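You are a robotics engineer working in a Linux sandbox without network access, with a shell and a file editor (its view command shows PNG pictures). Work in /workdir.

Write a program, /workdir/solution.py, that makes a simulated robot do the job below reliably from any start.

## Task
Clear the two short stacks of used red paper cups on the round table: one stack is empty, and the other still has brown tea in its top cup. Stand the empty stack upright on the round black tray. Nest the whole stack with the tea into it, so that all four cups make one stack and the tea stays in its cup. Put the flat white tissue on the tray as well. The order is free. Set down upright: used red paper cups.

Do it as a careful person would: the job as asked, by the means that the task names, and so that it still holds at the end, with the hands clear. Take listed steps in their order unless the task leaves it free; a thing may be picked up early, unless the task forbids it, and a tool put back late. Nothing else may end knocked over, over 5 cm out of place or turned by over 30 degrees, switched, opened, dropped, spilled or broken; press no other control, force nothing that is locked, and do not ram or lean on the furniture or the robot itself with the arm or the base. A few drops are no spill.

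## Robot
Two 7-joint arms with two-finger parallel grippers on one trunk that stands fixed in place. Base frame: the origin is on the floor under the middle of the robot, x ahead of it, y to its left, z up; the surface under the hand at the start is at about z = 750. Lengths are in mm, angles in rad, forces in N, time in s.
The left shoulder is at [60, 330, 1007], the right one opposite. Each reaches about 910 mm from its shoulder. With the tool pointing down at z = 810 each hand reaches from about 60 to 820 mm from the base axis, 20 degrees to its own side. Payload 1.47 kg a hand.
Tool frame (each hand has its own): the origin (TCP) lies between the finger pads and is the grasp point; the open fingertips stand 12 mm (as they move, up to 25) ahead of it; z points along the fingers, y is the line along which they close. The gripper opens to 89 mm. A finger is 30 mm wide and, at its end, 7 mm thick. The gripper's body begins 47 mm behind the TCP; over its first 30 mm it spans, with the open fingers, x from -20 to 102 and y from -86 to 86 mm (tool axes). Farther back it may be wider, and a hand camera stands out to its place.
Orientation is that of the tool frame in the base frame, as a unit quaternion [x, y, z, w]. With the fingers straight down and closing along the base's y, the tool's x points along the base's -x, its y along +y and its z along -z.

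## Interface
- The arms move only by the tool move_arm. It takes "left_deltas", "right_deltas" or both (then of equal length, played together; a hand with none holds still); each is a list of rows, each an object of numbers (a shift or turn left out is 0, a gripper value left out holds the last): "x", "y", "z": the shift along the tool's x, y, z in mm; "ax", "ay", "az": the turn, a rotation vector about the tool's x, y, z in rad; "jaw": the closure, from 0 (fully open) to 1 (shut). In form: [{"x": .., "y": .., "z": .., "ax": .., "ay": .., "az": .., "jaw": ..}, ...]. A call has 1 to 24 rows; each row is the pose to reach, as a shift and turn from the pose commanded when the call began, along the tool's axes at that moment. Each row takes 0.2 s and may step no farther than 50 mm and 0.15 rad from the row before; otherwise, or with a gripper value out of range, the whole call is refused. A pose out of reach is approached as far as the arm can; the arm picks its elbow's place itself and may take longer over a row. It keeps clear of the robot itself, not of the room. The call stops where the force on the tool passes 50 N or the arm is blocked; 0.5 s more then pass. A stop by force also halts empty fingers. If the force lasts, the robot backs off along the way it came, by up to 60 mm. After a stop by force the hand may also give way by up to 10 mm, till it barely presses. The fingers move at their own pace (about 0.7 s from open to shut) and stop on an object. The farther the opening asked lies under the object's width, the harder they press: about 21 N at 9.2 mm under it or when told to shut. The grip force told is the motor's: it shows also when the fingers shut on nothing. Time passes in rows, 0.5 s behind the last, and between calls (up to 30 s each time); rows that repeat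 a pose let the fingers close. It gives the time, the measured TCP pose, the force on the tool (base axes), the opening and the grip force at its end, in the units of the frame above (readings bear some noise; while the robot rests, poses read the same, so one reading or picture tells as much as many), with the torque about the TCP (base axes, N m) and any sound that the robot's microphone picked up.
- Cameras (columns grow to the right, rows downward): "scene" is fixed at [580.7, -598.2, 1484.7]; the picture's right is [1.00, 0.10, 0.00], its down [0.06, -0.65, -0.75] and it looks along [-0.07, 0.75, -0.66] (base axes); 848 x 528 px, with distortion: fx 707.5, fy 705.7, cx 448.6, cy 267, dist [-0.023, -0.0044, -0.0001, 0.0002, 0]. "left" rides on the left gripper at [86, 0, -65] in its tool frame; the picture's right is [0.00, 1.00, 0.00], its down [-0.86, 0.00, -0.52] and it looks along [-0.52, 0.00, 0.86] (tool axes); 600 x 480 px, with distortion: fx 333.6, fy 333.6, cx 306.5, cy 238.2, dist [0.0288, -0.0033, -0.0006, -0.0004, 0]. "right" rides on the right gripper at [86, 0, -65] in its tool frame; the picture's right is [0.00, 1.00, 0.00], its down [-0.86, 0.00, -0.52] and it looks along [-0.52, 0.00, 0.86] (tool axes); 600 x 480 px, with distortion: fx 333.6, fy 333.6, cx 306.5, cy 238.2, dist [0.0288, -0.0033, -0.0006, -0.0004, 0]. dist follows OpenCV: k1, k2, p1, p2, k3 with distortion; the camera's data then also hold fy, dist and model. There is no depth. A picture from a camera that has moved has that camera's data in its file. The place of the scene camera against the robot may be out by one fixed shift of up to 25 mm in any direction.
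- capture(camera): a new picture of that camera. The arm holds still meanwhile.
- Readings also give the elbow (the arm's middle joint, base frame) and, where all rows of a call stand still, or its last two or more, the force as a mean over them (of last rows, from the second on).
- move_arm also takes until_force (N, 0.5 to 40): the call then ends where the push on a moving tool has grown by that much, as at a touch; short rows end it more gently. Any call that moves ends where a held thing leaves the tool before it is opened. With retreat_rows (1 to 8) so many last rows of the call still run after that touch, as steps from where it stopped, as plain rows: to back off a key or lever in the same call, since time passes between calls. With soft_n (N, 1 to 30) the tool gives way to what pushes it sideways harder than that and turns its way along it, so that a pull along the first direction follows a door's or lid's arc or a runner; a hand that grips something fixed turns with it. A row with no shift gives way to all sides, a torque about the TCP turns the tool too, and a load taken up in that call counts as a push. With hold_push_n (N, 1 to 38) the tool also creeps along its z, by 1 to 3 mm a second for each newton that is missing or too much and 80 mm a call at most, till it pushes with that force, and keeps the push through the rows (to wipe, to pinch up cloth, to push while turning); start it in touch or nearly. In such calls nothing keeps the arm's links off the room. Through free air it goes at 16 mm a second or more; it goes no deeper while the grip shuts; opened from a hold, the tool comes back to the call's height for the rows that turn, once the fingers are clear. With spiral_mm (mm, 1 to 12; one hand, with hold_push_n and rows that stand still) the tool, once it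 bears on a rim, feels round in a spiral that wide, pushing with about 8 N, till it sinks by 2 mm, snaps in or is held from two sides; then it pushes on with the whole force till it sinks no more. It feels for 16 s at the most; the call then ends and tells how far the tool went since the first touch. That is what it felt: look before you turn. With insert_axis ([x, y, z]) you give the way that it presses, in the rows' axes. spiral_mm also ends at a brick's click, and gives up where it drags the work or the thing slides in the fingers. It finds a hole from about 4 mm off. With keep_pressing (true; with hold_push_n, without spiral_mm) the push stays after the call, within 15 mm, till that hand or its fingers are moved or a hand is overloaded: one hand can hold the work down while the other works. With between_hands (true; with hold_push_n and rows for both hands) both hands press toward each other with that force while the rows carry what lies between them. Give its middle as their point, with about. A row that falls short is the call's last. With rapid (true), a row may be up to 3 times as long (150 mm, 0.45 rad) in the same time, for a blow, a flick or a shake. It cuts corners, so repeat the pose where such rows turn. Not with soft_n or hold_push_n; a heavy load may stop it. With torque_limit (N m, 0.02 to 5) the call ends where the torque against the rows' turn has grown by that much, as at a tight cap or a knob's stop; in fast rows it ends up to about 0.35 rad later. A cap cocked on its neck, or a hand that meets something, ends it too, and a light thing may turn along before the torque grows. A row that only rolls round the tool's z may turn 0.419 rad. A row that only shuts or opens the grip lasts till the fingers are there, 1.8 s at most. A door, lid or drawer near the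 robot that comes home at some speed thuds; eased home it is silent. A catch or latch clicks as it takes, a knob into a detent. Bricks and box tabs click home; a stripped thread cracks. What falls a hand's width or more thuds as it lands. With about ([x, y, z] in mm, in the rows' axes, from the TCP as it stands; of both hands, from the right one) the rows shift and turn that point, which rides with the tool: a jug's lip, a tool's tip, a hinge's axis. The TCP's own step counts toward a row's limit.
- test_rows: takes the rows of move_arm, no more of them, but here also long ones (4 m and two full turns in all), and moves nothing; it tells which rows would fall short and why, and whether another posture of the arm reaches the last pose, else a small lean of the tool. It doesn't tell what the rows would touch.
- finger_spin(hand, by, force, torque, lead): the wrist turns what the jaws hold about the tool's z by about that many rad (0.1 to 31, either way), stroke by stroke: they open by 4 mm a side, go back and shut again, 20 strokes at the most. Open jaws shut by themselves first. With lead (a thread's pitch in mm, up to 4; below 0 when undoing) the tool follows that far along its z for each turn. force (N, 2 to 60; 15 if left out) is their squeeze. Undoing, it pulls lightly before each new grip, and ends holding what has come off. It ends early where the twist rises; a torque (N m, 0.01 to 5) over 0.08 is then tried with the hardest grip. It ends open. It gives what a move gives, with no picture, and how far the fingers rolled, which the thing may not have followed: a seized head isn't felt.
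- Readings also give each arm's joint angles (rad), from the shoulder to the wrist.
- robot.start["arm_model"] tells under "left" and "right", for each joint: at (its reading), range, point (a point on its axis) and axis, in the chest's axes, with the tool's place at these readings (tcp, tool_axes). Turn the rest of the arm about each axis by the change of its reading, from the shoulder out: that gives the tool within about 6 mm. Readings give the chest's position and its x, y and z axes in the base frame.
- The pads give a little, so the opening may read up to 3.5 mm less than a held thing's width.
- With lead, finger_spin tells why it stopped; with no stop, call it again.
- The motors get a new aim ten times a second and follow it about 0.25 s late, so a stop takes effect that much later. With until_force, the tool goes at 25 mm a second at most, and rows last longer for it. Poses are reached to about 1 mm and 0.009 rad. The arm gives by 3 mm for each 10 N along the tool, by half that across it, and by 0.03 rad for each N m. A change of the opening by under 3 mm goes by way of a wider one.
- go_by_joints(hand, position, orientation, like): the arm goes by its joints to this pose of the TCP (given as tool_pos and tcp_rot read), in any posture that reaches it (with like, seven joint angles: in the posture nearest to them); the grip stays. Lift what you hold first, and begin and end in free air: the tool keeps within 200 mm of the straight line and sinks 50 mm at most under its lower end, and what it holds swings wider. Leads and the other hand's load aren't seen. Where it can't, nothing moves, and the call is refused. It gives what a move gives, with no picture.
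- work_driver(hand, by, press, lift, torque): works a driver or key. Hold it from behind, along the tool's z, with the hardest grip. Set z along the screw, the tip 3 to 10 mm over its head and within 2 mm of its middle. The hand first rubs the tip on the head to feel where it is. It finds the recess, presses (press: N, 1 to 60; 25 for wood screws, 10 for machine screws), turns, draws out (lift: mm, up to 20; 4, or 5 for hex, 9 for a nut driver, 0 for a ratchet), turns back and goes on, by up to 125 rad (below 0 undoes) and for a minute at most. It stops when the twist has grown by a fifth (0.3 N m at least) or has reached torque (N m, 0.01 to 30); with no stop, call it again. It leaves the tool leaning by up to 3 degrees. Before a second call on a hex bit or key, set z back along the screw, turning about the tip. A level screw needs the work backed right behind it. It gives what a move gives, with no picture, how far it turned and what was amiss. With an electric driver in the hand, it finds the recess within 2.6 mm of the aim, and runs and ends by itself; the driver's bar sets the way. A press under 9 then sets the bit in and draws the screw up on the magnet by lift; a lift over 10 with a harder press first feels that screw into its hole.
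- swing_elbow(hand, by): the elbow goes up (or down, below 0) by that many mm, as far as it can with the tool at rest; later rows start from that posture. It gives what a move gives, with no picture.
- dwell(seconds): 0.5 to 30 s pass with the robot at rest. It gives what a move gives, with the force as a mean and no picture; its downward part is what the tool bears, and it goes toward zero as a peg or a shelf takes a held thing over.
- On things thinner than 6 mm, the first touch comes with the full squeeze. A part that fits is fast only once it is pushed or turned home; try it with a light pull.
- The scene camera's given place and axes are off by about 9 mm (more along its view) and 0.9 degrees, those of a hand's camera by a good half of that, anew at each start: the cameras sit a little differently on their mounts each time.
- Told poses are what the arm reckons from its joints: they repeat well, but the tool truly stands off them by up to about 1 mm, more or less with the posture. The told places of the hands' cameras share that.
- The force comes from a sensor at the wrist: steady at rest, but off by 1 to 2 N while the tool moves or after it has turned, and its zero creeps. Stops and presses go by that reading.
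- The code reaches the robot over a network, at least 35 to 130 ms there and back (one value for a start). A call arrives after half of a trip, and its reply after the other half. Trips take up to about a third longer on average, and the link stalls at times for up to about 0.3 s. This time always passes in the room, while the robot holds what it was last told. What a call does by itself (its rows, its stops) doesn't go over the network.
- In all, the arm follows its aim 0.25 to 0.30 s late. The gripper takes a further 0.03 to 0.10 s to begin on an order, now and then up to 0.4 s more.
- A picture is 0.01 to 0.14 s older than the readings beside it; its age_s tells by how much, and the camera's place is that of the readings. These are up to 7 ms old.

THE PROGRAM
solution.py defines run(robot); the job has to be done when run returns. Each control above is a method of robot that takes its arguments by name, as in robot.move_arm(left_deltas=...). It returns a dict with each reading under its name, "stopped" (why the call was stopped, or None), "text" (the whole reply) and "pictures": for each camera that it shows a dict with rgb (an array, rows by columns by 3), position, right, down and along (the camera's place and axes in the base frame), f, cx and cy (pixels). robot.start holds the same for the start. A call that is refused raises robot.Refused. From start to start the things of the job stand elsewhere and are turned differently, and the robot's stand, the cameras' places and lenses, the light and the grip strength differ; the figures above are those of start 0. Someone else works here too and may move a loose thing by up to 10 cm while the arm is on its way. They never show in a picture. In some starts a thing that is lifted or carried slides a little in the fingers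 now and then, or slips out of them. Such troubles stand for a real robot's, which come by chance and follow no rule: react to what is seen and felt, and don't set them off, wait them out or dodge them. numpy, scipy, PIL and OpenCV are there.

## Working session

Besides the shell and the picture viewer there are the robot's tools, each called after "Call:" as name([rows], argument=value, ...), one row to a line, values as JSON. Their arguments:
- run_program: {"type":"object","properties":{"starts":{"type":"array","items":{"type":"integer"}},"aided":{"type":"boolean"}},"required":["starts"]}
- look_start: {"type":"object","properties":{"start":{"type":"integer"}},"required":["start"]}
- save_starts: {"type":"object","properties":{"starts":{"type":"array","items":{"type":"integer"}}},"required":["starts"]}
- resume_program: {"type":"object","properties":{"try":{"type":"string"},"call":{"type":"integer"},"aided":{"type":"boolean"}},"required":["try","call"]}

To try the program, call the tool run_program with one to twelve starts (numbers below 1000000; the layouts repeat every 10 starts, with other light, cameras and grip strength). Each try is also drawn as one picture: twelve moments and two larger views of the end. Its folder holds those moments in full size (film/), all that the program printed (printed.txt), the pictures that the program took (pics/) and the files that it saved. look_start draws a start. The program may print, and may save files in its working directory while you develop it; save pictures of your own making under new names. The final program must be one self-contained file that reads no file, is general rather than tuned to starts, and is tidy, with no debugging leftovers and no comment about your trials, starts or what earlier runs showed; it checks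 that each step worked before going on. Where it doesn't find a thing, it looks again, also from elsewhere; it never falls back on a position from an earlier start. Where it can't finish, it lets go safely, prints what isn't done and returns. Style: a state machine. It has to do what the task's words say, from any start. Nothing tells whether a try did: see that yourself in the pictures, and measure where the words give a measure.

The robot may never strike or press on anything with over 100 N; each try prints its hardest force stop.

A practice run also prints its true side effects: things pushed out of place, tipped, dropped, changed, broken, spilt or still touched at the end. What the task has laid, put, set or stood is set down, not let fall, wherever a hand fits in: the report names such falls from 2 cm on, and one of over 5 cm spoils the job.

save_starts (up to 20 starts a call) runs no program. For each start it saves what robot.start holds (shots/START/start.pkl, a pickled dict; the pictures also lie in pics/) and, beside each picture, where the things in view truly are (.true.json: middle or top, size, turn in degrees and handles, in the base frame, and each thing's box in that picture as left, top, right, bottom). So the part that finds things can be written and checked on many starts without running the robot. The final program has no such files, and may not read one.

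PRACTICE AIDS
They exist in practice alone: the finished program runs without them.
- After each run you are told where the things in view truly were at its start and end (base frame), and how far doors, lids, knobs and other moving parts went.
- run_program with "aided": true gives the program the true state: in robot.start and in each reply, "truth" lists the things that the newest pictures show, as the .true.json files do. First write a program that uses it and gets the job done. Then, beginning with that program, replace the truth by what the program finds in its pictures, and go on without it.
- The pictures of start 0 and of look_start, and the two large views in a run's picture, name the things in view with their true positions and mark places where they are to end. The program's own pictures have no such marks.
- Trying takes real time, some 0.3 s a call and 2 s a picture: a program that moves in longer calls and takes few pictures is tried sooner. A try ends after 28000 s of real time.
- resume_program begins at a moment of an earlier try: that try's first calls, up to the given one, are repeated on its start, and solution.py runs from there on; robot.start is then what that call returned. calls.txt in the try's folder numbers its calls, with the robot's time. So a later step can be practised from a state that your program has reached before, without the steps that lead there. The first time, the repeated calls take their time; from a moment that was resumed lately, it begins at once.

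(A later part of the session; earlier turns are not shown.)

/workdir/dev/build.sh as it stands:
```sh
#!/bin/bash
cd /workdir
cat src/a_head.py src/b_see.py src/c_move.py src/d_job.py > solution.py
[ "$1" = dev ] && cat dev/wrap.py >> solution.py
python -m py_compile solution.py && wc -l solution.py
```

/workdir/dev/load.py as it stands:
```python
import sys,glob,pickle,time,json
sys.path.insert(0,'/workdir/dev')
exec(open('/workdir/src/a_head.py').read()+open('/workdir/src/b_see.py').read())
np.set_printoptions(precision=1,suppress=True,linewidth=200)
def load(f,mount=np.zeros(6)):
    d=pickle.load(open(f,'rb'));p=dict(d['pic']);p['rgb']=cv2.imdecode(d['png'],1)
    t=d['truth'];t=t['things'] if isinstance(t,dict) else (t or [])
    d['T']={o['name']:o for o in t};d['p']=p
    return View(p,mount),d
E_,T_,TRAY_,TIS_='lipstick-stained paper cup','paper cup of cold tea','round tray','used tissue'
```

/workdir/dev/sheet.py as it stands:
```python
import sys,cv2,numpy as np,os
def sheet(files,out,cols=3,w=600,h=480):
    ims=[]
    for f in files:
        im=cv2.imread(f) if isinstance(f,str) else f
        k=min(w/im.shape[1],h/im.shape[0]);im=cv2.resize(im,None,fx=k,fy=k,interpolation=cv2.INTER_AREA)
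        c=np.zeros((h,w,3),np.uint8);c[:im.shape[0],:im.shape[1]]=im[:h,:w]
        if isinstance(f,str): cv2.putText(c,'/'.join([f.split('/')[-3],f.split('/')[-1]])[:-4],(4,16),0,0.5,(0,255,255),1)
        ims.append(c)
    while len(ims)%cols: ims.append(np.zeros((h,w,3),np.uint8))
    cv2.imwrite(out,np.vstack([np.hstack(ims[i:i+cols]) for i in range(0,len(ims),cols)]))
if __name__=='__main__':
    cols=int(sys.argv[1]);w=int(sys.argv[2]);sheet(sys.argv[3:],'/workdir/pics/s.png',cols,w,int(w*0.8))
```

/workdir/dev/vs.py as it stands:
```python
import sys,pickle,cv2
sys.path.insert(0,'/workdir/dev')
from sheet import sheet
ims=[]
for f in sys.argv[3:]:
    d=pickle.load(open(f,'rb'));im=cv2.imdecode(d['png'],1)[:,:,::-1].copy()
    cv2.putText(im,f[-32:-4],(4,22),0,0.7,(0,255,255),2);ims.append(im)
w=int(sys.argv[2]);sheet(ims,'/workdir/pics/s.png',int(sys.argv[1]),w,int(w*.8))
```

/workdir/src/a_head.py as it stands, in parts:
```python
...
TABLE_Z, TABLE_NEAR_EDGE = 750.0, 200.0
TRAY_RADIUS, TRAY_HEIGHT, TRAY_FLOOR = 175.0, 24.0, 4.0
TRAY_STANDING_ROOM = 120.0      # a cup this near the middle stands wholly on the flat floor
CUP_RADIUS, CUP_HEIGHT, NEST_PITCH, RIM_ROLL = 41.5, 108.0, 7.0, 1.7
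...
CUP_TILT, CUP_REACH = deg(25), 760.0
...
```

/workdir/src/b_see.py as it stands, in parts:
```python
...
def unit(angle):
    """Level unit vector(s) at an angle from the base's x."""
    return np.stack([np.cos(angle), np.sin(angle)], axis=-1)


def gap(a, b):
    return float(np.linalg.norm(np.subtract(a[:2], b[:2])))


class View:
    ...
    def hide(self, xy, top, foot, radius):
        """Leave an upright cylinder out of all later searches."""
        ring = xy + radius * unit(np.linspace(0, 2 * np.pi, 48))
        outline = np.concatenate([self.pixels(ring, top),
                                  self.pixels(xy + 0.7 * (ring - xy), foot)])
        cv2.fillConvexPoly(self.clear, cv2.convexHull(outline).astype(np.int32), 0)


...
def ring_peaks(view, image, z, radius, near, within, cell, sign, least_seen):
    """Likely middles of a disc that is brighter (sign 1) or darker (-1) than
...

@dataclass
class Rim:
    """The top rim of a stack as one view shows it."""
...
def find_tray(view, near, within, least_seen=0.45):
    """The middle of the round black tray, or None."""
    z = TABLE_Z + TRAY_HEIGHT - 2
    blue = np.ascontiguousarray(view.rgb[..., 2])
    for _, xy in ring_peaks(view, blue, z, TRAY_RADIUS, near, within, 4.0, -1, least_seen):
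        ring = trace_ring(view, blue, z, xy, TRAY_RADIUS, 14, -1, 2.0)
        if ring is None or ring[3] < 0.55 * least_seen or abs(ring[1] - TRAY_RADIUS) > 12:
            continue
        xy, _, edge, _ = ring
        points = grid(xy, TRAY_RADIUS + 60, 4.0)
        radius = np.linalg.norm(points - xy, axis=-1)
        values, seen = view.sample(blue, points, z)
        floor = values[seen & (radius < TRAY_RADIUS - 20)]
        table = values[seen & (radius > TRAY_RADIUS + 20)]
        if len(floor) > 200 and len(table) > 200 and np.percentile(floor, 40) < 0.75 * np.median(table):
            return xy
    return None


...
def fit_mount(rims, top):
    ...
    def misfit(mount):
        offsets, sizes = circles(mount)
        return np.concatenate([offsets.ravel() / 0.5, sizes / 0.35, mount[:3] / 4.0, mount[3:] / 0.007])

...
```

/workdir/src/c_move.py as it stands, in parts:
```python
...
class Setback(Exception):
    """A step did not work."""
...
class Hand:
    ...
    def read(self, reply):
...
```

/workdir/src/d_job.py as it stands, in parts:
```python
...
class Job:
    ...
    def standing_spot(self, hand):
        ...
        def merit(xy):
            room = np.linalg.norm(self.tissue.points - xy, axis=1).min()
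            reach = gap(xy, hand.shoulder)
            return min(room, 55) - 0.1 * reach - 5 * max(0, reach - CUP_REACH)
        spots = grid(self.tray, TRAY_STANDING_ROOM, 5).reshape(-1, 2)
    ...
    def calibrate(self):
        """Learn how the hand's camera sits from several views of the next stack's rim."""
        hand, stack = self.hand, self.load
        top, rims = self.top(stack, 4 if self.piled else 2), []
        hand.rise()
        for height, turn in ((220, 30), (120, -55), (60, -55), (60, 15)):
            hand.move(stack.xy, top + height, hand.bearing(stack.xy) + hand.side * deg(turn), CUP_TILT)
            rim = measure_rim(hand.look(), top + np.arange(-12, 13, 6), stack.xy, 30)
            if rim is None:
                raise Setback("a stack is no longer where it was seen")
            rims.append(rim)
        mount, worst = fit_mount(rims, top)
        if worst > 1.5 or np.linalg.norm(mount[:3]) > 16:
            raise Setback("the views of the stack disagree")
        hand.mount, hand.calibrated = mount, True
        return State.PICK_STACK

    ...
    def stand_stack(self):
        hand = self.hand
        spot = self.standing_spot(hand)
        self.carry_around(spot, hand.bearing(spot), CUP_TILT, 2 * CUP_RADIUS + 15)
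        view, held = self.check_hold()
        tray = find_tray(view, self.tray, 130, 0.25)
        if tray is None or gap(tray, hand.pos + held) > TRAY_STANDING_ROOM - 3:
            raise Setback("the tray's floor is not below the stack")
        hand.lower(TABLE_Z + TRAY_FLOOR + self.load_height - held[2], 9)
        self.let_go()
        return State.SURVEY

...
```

```bash
cd /workdir; for s in 0 8; do grep -E ' w 7[0-9]\.|!!|held_rim' runs/009_start$s/log.txt | sed -E 's/ (low|tis|tray|tea|emp)\[.*//; s/\[[^]]*\] w/w/; s/ +/ /g' | awk '/!!/{print " !!";next} /held_rim/{printf " <%s>", $NF;next} {for(i=1;i<=NF;i++) if($i=="w") printf " %s/%s",$(i+1),$(i+2); if(/left the/) printf " SLIP"}'; echo; done; python dev/vs.py 3 600 runs/009_start0/v15*.pkl runs/009_start8/v2[0-9]_stand*.pkl runs/009_start8/v3[0-9]_stand*.pkl
```

```text
 77.3/6.3 75.6/3.3 <12.]> 75.6/2.7 <11.]> !!
 75.6/3.2 75.9/3.2 77.7/7.0 75.6/3.6 <12.]> 75.6/3.1 75.6/2.8 <12.]> !!
 75.6/3.3 75.6/3.5 75.9/3.4 77.3/6.1 75.6/3.9 <12.]> 75.6/3.6 75.6/3.2 <13.]> !!
 75.6/2.9 75.6/3.1 75.9/4.4 77.7/6.9 78.8/8.6 <12.]> 75.6/3.2 75.6/3.2 <12.]> !!
 75.6/3.2 75.6/2.8 75.9/3.8 77.7/7.2 75.6/3.6 <12.]> 75.6/3.0 75.6/3.0 <7.]> !!
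 75.6/2.6 75.6/3.1 75.6/2.7 76.6/6.2 77.7/7.6 <13.]> 75.6/3.0 75.6/3.3 <9.]> !!
 75.6/3.0 75.6/3.2 75.9/3.6 76.3/5.5 75.6/3.5 <12.]> 75.6/3.3 75.6/2.9 <12.]> !!
 75.6/3.2 75.6/2.7 75.6/3.5 77.3/6.2 75.6/3.3 <12.]> 75.6/2.7 75.6/2.4 <12.]> !!
 75.6/2.7 75.6/3.2 75.9/3.9 77.3/6.5 75.6/3.4 <13.]> 75.6/2.8 75.6/2.4 <12.]> !!
 75.6/3.1 75.6/3.0 75.6/2.9 77.3/6.8 75.6/3.1 <13.]> 75.6/2.9 75.6/2.8 <13.]> !!
 75.6/3.0 75.6/3.1 75.6/3.6 76.6/5.9 75.6/3.4 <13.]> 75.6/3.0 75.6/2.9 <12.]> !!
 75.6/2.7 75.6/2.5 75.9/3.9 76.6/6.4 75.6/3.0 <13.]> 75.6/3.3 75.6/3.1 <13.]> !!
 75.6/2.7 75.6/3.0 75.9/3.8
 !!
 75.1/4.0 74.7/3.6 <11.]> 74.7/3.5 <12.]> !!
 74.7/3.8 75.1/4.1 75.1/5.0 74.7/3.6 <11.]> 74.7/3.9 <12.]> !!
 74.0/0.1 SLIP !!
 75.1/5.0 75.1/3.2 <11.]> 75.1/3.6 <11.]> !!
 75.1/3.6 75.1/6.3 75.1/5.3 74.7/3.4 <11.]> 74.4/0.2 SLIP !!
 75.1/5.3 73.6/0.1 SLIP !!
 75.1/3.6 74.7/3.4 <13.]> 74.7/3.8 <13.]> !!
 74.7/2.7 75.1/3.9 75.5/3.2 75.1/3.5 <13.]> 75.1/3.3 <13.]> !!
 75.1/3.3 75.1/6.1 75.1/4.4 74.7/3.7 <13.]> 74.7/3.4 <13.]> !!
 74.7/3.3 75.1/3.8 74.7/4.4 74.7/4.0 <12.]> 74.7/3.8 <12.]> !!
 74.7/3.2 75.1/4.7 74.7/5.0 75.1/3.4 <13.]> 75.1/3.4 <13.]> !!
 75.1/3.0 75.5/4.0
```

View /workdir/pics/s.png

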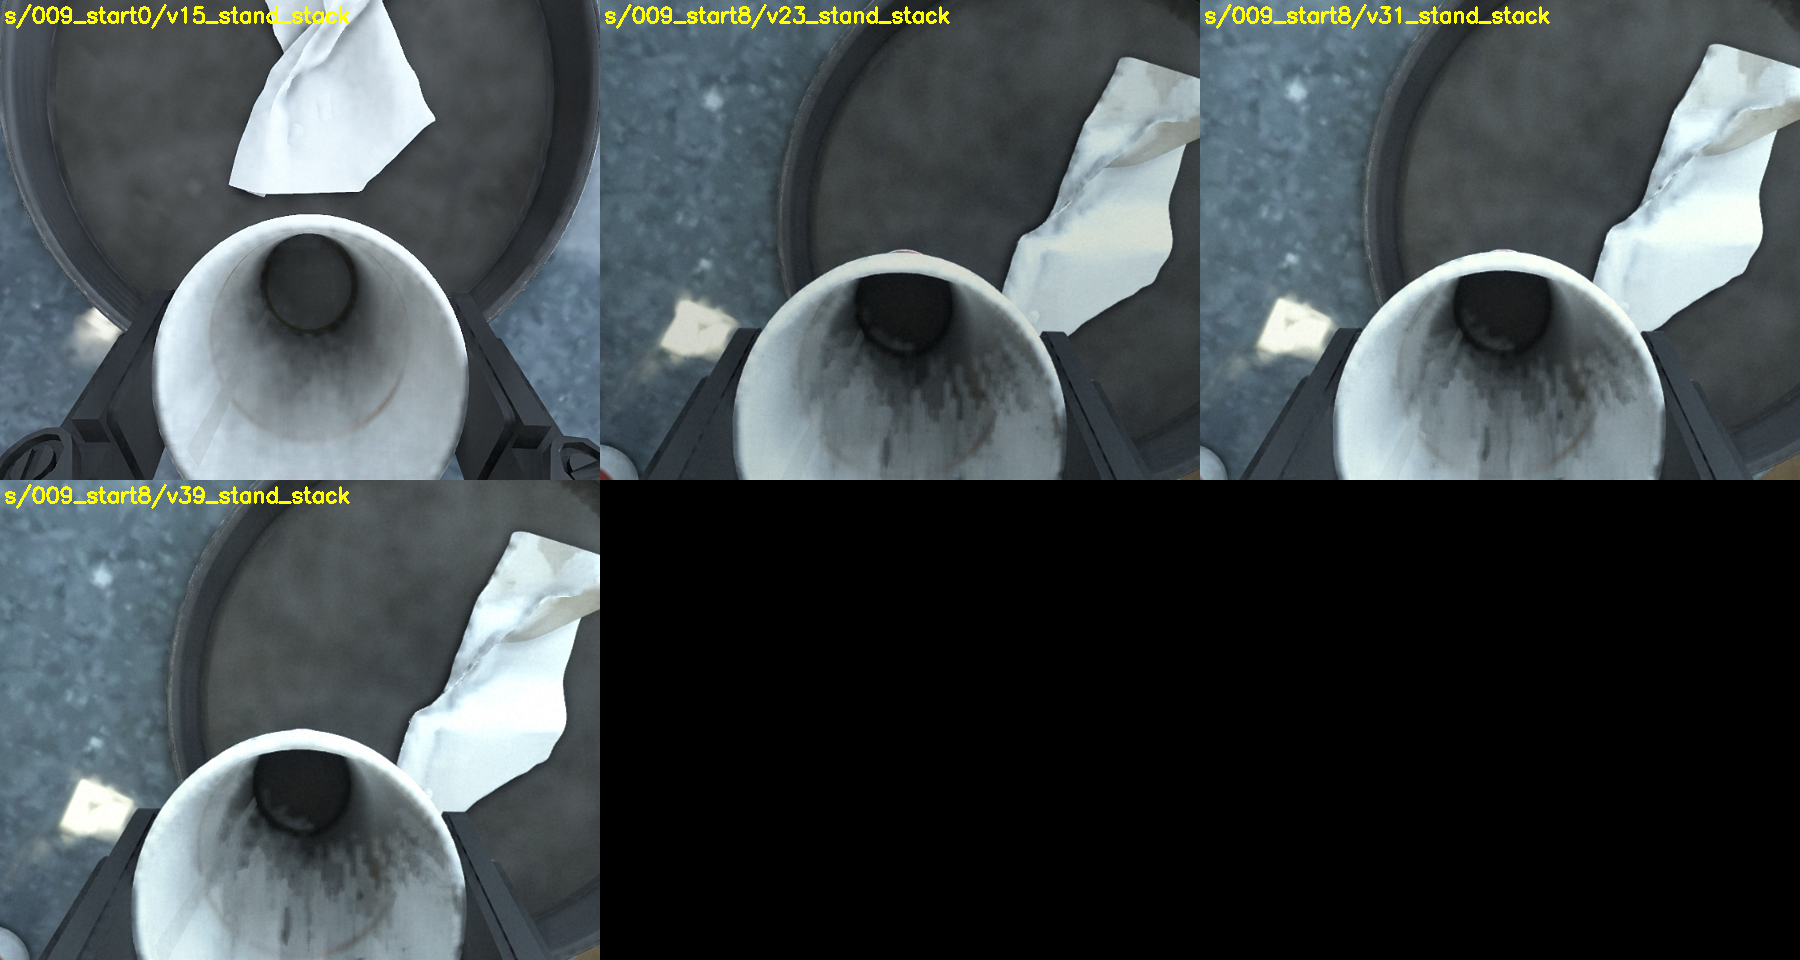

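```bash
cd /workdir; cat > dev/t6.py <<'E'
exec(open('/workdir/dev/load.py').read())
fs=glob.glob('runs/009_start0/v[12]*stand*.pkl')+glob.glob('runs/009_start8/v[23]*stand*.pkl')+glob.glob('runs/005_start[134]/v16*.pkl')
for f in fs:
    d=pickle.load(open(f,'rb'));v,d=load(f,d.get('mount',np.zeros(6)));p=d['pose'][0];v.hide(p[:2],p[2]+12,p[2]-96,45.5)
    c=np.array(d['T'][TRAY_]['centre'][:2]);blue=np.ascontiguousarray(v.rgb[...,2]);o=[]
    for r in (0,8,25,40,70,100):
        sc=[]
        for a in np.arange(8)*np.pi/4:
            pk=ring_peaks(v,blue,772,175,c+r*unit(a),12,4.0,-1,0.15);sc.append(pk[0][0] if pk else 0)
        o.append('%d: %.2f-%.2f'%(r,min(sc),max(sc)))
    pk=ring_peaks(v,blue,772,175,c,120,4.0,-1,0.15)
    print(f[5:22],*o,[(round(s,2),(x-c).round().tolist()) for s,x in pk[:2]])
E
python dev/t6.py
```

```text
009_start0/v15_st 0: 0.86-0.86 8: 0.72-0.90 25: 0.57-0.87 40: 0.00-0.54 70: 0.00-0.00 100: 0.00-0.00 [(0.87, [12.0, 4.0])]
009_start0/v21_st 0: 0.89-0.89 8: 0.76-0.91 25: 0.57-0.89 40: 0.00-0.51 70: 0.00-0.00 100: 0.00-0.00 [(0.88, [12.0, 0.0])]
009_start0/v27_st 0: 0.85-0.85 8: 0.75-0.90 25: 0.56-0.86 40: 0.00-0.52 70: 0.00-0.00 100: 0.00-0.00 [(0.86, [12.0, 4.0])]
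009_start8/v23_st 0: 0.96-0.96 8: 0.84-0.97 25: 0.00-0.95 40: 0.00-0.65 70: 0.00-0.00 100: 0.00-0.00 [(0.93, [-4.0, -8.0])]
009_start8/v39_st 0: 0.97-0.97 8: 0.82-0.97 25: 0.00-0.97 40: 0.00-0.62 70: 0.00-0.00 100: 0.00-0.00 [(0.93, [-8.0, -8.0])]
009_start8/v31_st 0: 0.94-0.94 8: 0.75-0.93 25: 0.00-0.93 40: 0.00-0.62 70: 0.00-0.00 100: 0.00-0.00 [(0.89, [-12.0, -8.0])]
005_start4/v16_ov 0: 0.88-0.88 8: 0.85-0.90 25: 0.00-0.80 40: 0.00-0.53 70: 0.00-0.00 100: 0.00-0.00 [(0.87, [0.0, -8.0])]
005_start1/v16_ov 0: 0.88-0.88 8: 0.79-0.88 25: 0.00-0.89 40: 0.00-0.75 70: 0.00-0.00 100: 0.00-0.49 [(0.87, [12.0, 12.0])]
005_start3/v16_ov 0: 0.80-0.80 8: 0.72-0.85 25: 0.53-0.82 40: 0.00-0.56 70: 0.00-0.00 100: 0.00-0.00 [(0.81, [16.0, 0.0])]
```

```bash
cd /workdir; python - <<'E'
s=open('src/b_see.py').read()
s=s.replace('''@dataclass
class Tissue:''','''def tray_in_place(view, tray):
    """Whether the short arc of the tray's edge that a low view shows is where it was."""
    blue = np.ascontiguousarray(view.rgb[..., 2])
    peaks = ring_peaks(view, blue, TRAY_EDGE_Z, TRAY_RADIUS, tray, 120, 4.0, -1, 0.15)
    return any(gap(xy, tray) < 25 and score > 0.85 * peaks[0][0] for score, xy in peaks)


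@dataclass
class Tissue:''')
s=s.replace('''    z = TABLE_Z + TRAY_HEIGHT - 2
''','''    z = TRAY_EDGE_Z
''')
s=s.replace("mount[:3] / 4.0","mount[:3] / 6.0")
open('src/b_see.py','w').write(s)
h=open('src/a_head.py').read()
h=h.replace("TRAY_STANDING_ROOM = 120.0 ","TRAY_EDGE_Z = TABLE_Z + TRAY_HEIGHT - 2\nTRAY_STANDING_ROOM = 120.0 ")
open('src/a_head.py','w').write(h)
j=open('src/d_job.py').read()
j=j.replace('''        tray = find_tray(view, self.tray, 130, 0.25)
        if tray is None or gap(tray, hand.pos + held) > TRAY_STANDING_ROOM - 3:
            raise Setback("the tray's floor is not below the stack")
''','''        if not tray_in_place(view, self.tray):
            raise Setback("the tray is no longer where it was seen")
''')
j=j.replace("np.arange(-12, 13, 6), stack.xy, 30)","np.arange(-24, 25, 6), stack.xy, 36)").replace("mount[:3]) > 16","mount[:3]) > 28")
j=j.replace("return min(room, 55) - 0.1 * reach - 5 * max(0, reach - CUP_REACH)","""edge = max(0, gap(xy, self.tray) - 80)
            return min(room, 50) - 0.2 * edge - 0.1 * reach - 5 * max(0, reach - CUP_REACH)""")
open('src/d_job.py','w').write(j)
E
dev/build.sh dev
cat > dev/sum.py <<'E'
import sys,re,glob,os
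for d in sys.argv[1:]:
    L=open(d+'/log.txt').read().splitlines();o=[]
    for l in L:
        if re.match(r'^[A-Z_]+$',l): o.append({'SURVEY':'S','PICK_TISSUE':'pt','LAY_TISSUE':'lt','CALIBRATE':'cal','PICK_STACK':'P','STAND_STACK':'ST','NEST_STACK':'NE','CHECK_PILE':'CH','RECOVER':'R'}.get(l,l))
        elif l.startswith('!!'): o.append('['+re.sub(r'Setback\(.|stopped in | \(.*hand\)|; the comm.*|.\)$','',l[3:])+']')
        elif 'look' in l: o[-1]+='.'
        elif 'find_held_rim' in l: o[-1]+=re.sub(r'[. ]+',' ',l.split('rim')[1]).replace('[ ','[').replace(' ]',']').strip()
    print(os.path.basename(d),' '.join(o))
E
```

```text
912 solution.py
```

Call:
run_program(starts=[0,1,2,5,7,8], aided=true)

```text
start 0: the program ran to its end; ended at 149 s after 80 calls; force stops 0; side effects: none; picture: runs/010_start0/film.png
truly, at the start (base frame, mm): used paper cup middle [420.0, -46.0, 804.0], turned 15.0 degrees; round tray middle [753.0, 113.0, 762.0], turned -6.0 degrees; used paper cup middle [413.0, 52.0, 804.0], turned 120.0 degrees; cup a top [420.0, -46.0, 764.0], turned -90.0 degrees; used tissue middle [365.0, 246.0, 750.0], its own corners [[270.0, 341.0, 750.0], [270.0, 151.0, 750.0], [460.0, 151.0, 750.0], [460.0, 341.0, 750.0]], 100% lying open; lipstick-stained paper cup middle [420.0, -46.0, 811.0], turned -90.0 degrees; paper cup of cold tea middle [413.0, 52.0, 811.0], turned -90.0 degrees
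truly, at the end (base frame, mm): used paper cup middle [689.0, 77.0, 808.0], turned -32.0 degrees; round tray middle [753.0, 113.0, 762.0], turned -6.0 degrees; used paper cup middle [689.0, 77.0, 822.0], turned 106.0 degrees; cup a top [689.0, 77.0, 768.0], turned -137.0 degrees; used tissue middle [787.0, 183.0, 769.0], its own corners [[731.0, 179.0, 759.0], [800.0, 107.0, 759.0], [834.0, 232.0, 761.0], [839.0, 224.0, 760.0]], 31% lying open
Done.

start 1: the program ran to its end; ended at 168 s after 97 calls; force stops 0; side effects: none; picture: runs/010_start1/film.png
truly, at the start (base frame, mm): used paper cup middle [470.0, -46.0, 804.0], turned 15.0 degrees; round tray middle [776.0, -9.0, 762.0], turned 14.0 degrees; used paper cup middle [463.0, 52.0, 804.0], turned 120.0 degrees; cup a top [470.0, -46.0, 764.0], turned -90.0 degrees; used tissue middle [415.0, 246.0, 750.0], its own corners [[320.0, 341.0, 750.0], [320.0, 151.0, 750.0], [510.0, 151.0, 750.0], [510.0, 341.0, 750.0]], 100% lying open; paper cup of cold tea middle [463.0, 52.0, 811.0], turned -90.0 degrees; lipstick-stained paper cup middle [470.0, -46.0, 811.0], turned -90.0 degrees
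truly, at the end (base frame, mm): used paper cup middle [709.0, -38.0, 808.0], turned -45.0 degrees; round tray middle [776.0, -9.0, 762.0], turned 14.0 degrees; used paper cup middle [709.0, -38.0, 822.0], turned 103.0 degrees; cup a top [709.0, -38.0, 768.0], turned -150.0 degrees; used tissue middle [813.0, -6.0, 764.0], its own corners [[806.0, 90.0, 776.0], [806.0, -23.0, 760.0], [873.0, -105.0, 756.0], [882.0, 17.0, 781.0]], 39% lying open
PICK_TISSUE: the tissue is not in the fingers
Done.

start 2: the program ran to its end; ended at 146 s after 80 calls; force stops 0; side effects: none; picture: runs/010_start2/film.png
truly, at the start (base frame, mm): used paper cup middle [420.0, -46.0, 804.0], turned 15.0 degrees; round tray middle [735.0, 112.0, 762.0], turned -167.0 degrees; used paper cup middle [413.0, 52.0, 804.0], turned 120.0 degrees; cup a top [420.0, -46.0, 764.0], turned -90.0 degrees; used tissue middle [365.0, 246.0, 750.0], its own corners [[270.0, 341.0, 750.0], [270.0, 151.0, 750.0], [460.0, 151.0, 750.0], [460.0, 341.0, 750.0]], 100% lying open; paper cup of cold tea middle [413.0, 52.0, 811.0], turned -90.0 degrees; lipstick-stained paper cup middle [420.0, -46.0, 811.0], turned -90.0 degrees
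truly, at the end (base frame, mm): used paper cup middle [656.0, 66.0, 808.0], turned -31.0 degrees; round tray middle [735.0, 112.0, 762.0], turned -167.0 degrees; used paper cup middle [656.0, 65.0, 822.0], turned 106.0 degrees; cup a top [656.0, 66.0, 768.0], turned -136.0 degrees; used tissue middle [774.0, 118.0, 772.0], its own corners [[687.0, 165.0, 754.0], [762.0, 57.0, 770.0], [816.0, 128.0, 755.0], [842.0, 167.0, 756.0]], 49% lying open
Done.

start 5: the program ran to its end; ended at 169 s after 97 calls; force stops 0; side effects: none; picture: runs/010_start5/film.png
truly, at the start (base frame, mm): used paper cup middle [470.0, -46.0, 804.0], turned 15.0 degrees; round tray middle [777.0, -38.0, 762.0], turned -4.0 degrees; used paper cup middle [463.0, 52.0, 804.0], turned 120.0 degrees; cup a top [470.0, -46.0, 764.0], turned -90.0 degrees; used tissue middle [415.0, 246.0, 750.0], its own corners [[320.0, 341.0, 750.0], [320.0, 151.0, 750.0], [510.0, 151.0, 750.0], [510.0, 341.0, 750.0]], 100% lying open; lipstick-stained paper cup middle [470.0, -46.0, 811.0], turned -90.0 degrees; paper cup of cold tea middle [463.0, 52.0, 811.0], turned -90.0 degrees
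truly, at the end (base frame, mm): used paper cup middle [709.0, -86.0, 808.0], turned -47.0 degrees; round tray middle [777.0, -38.0, 762.0], turned -4.0 degrees; used paper cup middle [708.0, -86.0, 822.0], turned 98.0 degrees; cup a top [708.0, -86.0, 768.0], turned -152.0 degrees; used tissue middle [806.0, -28.0, 767.0], its own corners [[729.0, 8.0, 763.0], [808.0, -57.0, 756.0], [877.0, -7.0, 754.0], [860.0, -74.0, 755.0]], 30% lying open
STAND_STACK: stopped in row 2 (right hand): the held thing left the tool; the commanded pose is now the measured one
Done.

start 7: the program ran to its end; ended at 187 s after 109 calls; force stops 0; side effects: none; picture: runs/010_start7/film.png
truly, at the start (base frame, mm): used paper cup middle [420.0, -46.0, 804.0], turned 15.0 degrees; round tray middle [714.0, 111.0, 762.0], turned -70.0 degrees; used paper cup middle [413.0, 52.0, 804.0], turned 120.0 degrees; cup a top [420.0, -46.0, 764.0], turned -90.0 degrees; used tissue middle [365.0, 246.0, 750.0], its own corners [[270.0, 341.0, 750.0], [270.0, 151.0, 750.0], [460.0, 151.0, 750.0], [460.0, 341.0, 750.0]], 100% lying open; lipstick-stained paper cup middle [420.0, -46.0, 811.0], turned -90.0 degrees; paper cup of cold tea middle [413.0, 52.0, 811.0], turned -90.0 degrees
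truly, at the end (base frame, mm): used paper cup middle [646.0, 68.0, 808.0], turned -37.0 degrees; round tray middle [714.0, 111.0, 762.0], turned -70.0 degrees; used paper cup middle [646.0, 69.0, 822.0], turned 102.0 degrees; cup a top [646.0, 68.0, 768.0], turned -142.0 degrees; used tissue middle [740.0, 156.0, 766.0], its own corners [[658.0, 192.0, 757.0], [756.0, 152.0, 756.0], [818.0, 186.0, 754.0], [752.0, 210.0, 754.0]], 35% lying open
PICK_STACK: stopped in row 4 (right hand): the held thing left the tool; the commanded pose is now the measured one
PICK_STACK: stopped in row 4 (right hand): the held thing left the tool; the commanded pose is now the measured one
Done.

start 8: the program ran to its end; ended at 145 s after 81 calls; force stops 0; side effects: none; picture: runs/010_start8/film.png
truly, at the start (base frame, mm): used paper cup middle [470.0, 4.0, 804.0], turned 15.0 degrees; round tray middle [762.0, -100.0, 762.0], turned -165.0 degrees; used paper cup middle [463.0, 102.0, 804.0], turned 120.0 degrees; cup a top [470.0, 4.0, 764.0], turned -90.0 degrees; used tissue middle [415.0, 296.0, 750.0], its own corners [[320.0, 391.0, 750.0], [320.0, 201.0, 750.0], [510.0, 201.0, 750.0], [510.0, 391.0, 750.0]], 100% lying open; paper cup of cold tea middle [463.0, 102.0, 811.0], turned -90.0 degrees; lipstick-stained paper cup middle [470.0, 4.0, 811.0], turned -90.0 degrees
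truly, at the end (base frame, mm): used paper cup middle [694.0, -127.0, 808.0], turned -57.0 degrees; round tray middle [762.0, -100.0, 762.0], turned -165.0 degrees; used paper cup middle [694.0, -128.0, 822.0], turned 91.0 degrees; cup a top [694.0, -127.0, 768.0], turned -162.0 degrees; used tissue middle [790.0, -75.0, 769.0], its own corners [[732.0, -59.0, 758.0], [790.0, -60.0, 756.0], [856.0, -63.0, 754.0], [845.0, -71.0, 754.0]], 24% lying open
Done.
```

View /workdir/runs/010_start0/film.png

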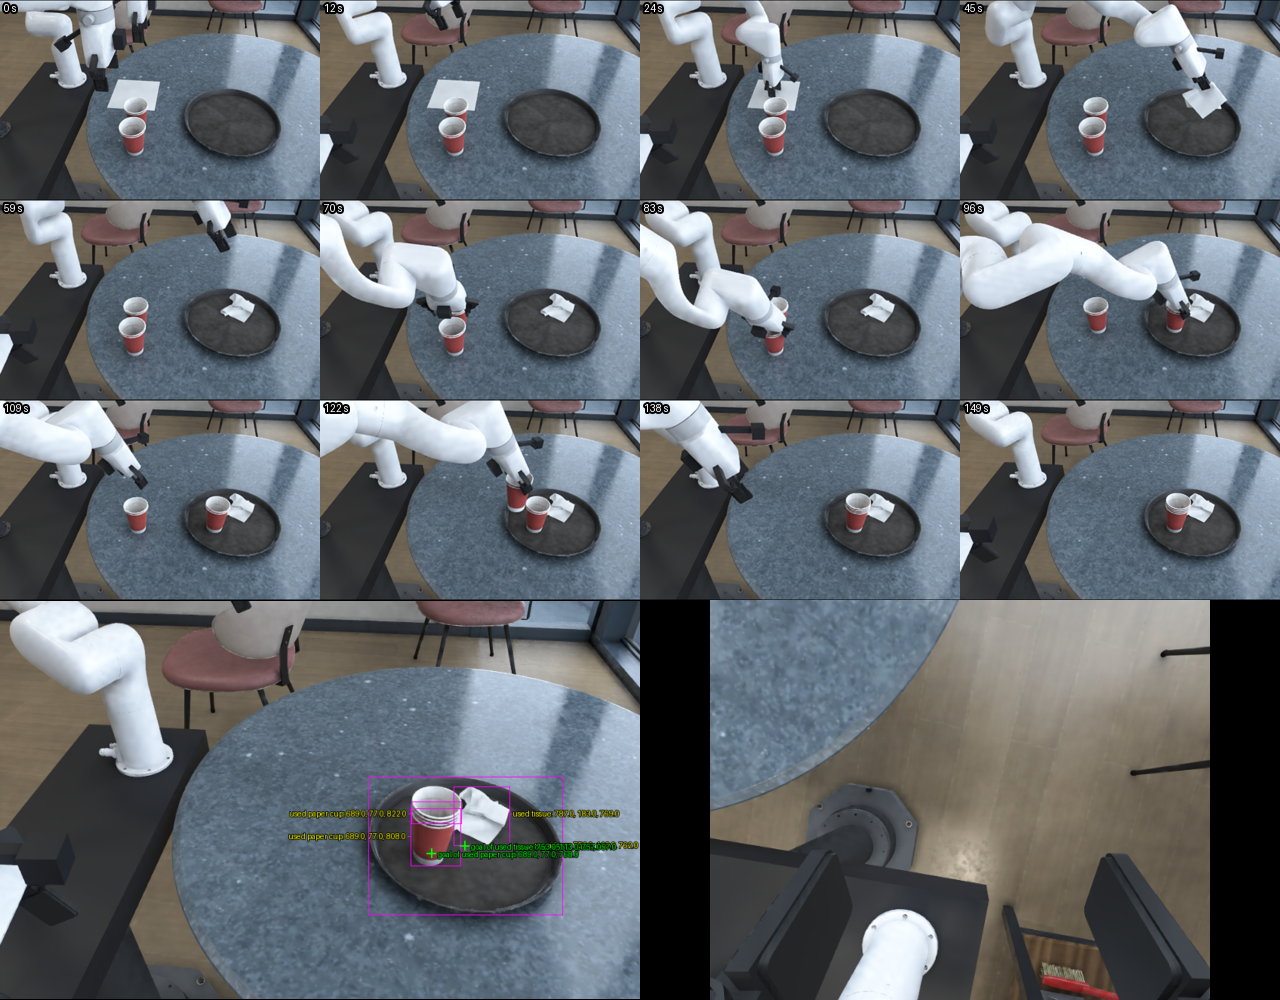

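```bash
cd /workdir; python dev/sum.py runs/010*; sed -n '/^NEST/,$p' runs/010_start0/log.txt | sed -E 's/ (tis|tray)\[[^]]*\]//g; s/array//g; s/stopped in row//' | cut -c1-200; grep -B12 'not in the fingers' runs/010_start1/log.txt | sed -E 's/ (low|emp|tea|tray)\[[^]]*\]//g'| cut -c1-160
```

```text
010_start0 S.. pt.. lt. S.. cal.... P...[1 1 11] ST.[1 0 11] S.. P...[1 0 12] NE.[1 0 11] S.. CH.
010_start1 S.. pt.. [the tissue is not in the fingers] R S.. pt.. lt. S.. cal.... P...[0 2 11] ST.[1 0 11] S.. P...[0 1 10] NE.[1 1 10] S.. CH.
010_start2 S.. pt.. lt. S.. cal.... P...[1 2 13] ST.[1 0 12] S.. P...[1 1 11] NE.[1 1 11] S.. CH.
010_start5 S.. pt.. lt. S.. cal.... P...[0 2 12] ST [row 2: the held thing left the tool] R S.. P...[0 2 12] ST.[0 1 12] S.. P...[0 1 10] NE.[1 1 11] S.. CH.
010_start7 S.. pt.. lt. S.. cal.... P.. [row 4: the held thing left the tool] R S.. P.. [row 4: the held thing left the tool] R S.. P...[0 3 13] ST.[2 2 12] S.. P...[1 1 11] NE.[1 1 11] S.. CH.
010_start8 S.. pt.. lt. S.. cal.... P...[1 2 11] ST.[2 -1 10] S.. P...[2 0 10] NE.[3 -1 10] S.. CH.
NEST_STACK
   r 118.8 [412.3  51.6 998.3] [46.4 25. ] w 75.9 3.8 Fz -0.9    low[689,77,808] low[413,53,949]/1 tea[413,53,956]/1 emp[689,77,815]
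   r 121.6 [614.5  28.4 997.2] [32.9 24.9] w 75.9 3.5 Fz -0.3    low[689,77,808] low[615,29,948]/1 tea[615,30,955]/1 emp[689,77,815]
   look 21
      find_held_rim [ 1.  0. 11.]
      measure_rim [689.4  76.  869.3] s0.76 b1.00
   r 124.0 [687.8  75.  995. ] [32.9 25.1] w 75.9 3.7 Fz -1.2    low[689,77,808] low[689,76,945]/1 tea[689,76,952]/1 emp[689,77,815]
   r 124.9 [688.1  76.8 995.5] [32.9 24.8] w 75.9 3.4 Fz -1.2    low[689,77,808] low[689,77,945]/1 tea[689,78,953]/1 emp[689,77,815]
   r 129.3 [688.7  76.8 902.4] [32.9 24.8] w 75.9 3.2 Fz -0.7    low[689,77,808] low[689,77,852]/1 tea[690,77,860]/1 emp[689,77,815]
   r 131.3 [688.8  76.7 890.4] [32.8 24.8] w 75.9 3.5 Fz -0.3  7 (right hand): touch; the    low[689,77,808] low[689,77,841]/1 tea[690,77,848]/1 emp[689,77,815]
   r 132.6 [688.9  76.9 890.7] [32.9 24.8] w 81.5 1.6 Fz -0.2    low[689,77,808] low[689,77,822] tea[689,77,830]/1 emp[689,77,815]
   r 134.0 [688.9  76.9 890.7] [32.9 24.8] w 88.5 0.0 Fz 0.0    low[689,77,808] low[689,77,822] tea[689,77,829] emp[689,77,815]
   r 135.4 [688.2  76.6 959.5] [33. 25.] w 88.5 0.0 Fz -0.4    low[689,77,808] low[689,77,822] tea[689,77,829] emp[689,77,815]
SURVEY
   r 138.4 [ 399.  -160.  1119.6] [19.8 25.1] w 88.5 0.1 Fz -0.4    low[689,77,808] low[689,77,822]
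   look 22
      find_tray None
      find_tissue None
   r 142.2 [ 684.7   66.7 1081.2] [32.5 34.8] w 88.5 0.2 Fz 0.0    low[689,77,808] low[689,77,822] tea[689,77,829] emp[689,77,815]
   look 23
      find_tray [756.8 110.5]
      find_tissue (([790.8, 178.5]), 10916, True)
  => tray [756.8 110.5] tissue [790.8 178.5] 10916 r98 136.0 [(([688.7,  77.4]), True)]
CHECK_PILE
   r 144.0 [689.6  76.6 979.2] [33.1 25.2] w 88.5 0.1 Fz -0.4    low[689,77,808] low[689,77,822] tea[689,77,829] emp[689,77,815]
   look 24
      measure_rim [689.   77.5 883.3] s1.00 b1.54
   r 148.9 [ 328.6 -397.4 1101.3] [ 9.6 25. ] w 88.5 0.0 Fz -0.3    low[689,77,808] low[689,77,822]
   l 16.9 [392.9 257.3 979.3] [-13.   20.4] w 44.9 0.0 Fz 1.6    tis[415,246,750]
   look 3
      find_tissue (array([411.4, 255.5]), 41760, True)
   l 18.6 [411.  255.1 855.1] [-12.6  -0.6] w 44.9 0.0 Fz 2.6    tis[415,246,750]
   look 4
      find_tissue (array([419.4, 251.5]), 34988, False)
   l 20.4 [410.7 255.5 809. ] [-12.6  -0. ] w 44.9 0.0 Fz 2.1    tis[415,246,750]
   l 21.6 [411.3 255.7 794.2] [-12.3   0.1] w 44.9 0.1 Fz -0.6    tis[415,246,750]
   l 24.2 [411.1 255.2 775.1] [-12.3   0.1] w 44.9 0.7 Fz 0.9 stopped in row 10 (left hand): touch; the    tis[415,245,750]
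   l 36.4 [411.5 255.2 775.6] [-12.4   0.3] w 0.0 5.2 Fz 3.5    tis[415,251,755]
   l 37.3 [411.1 255.5 790.4] [-12.4   0.5] w 0.0 5.8 Fz 0.2    tis[415,248,754]
   l 39.7 [411.3 255.7 920.3] [-12.4   0. ] w 0.0 5.1 Fz -0.2    tis[415,248,754]
!! Setback('the tissue is not in the fingers')
```

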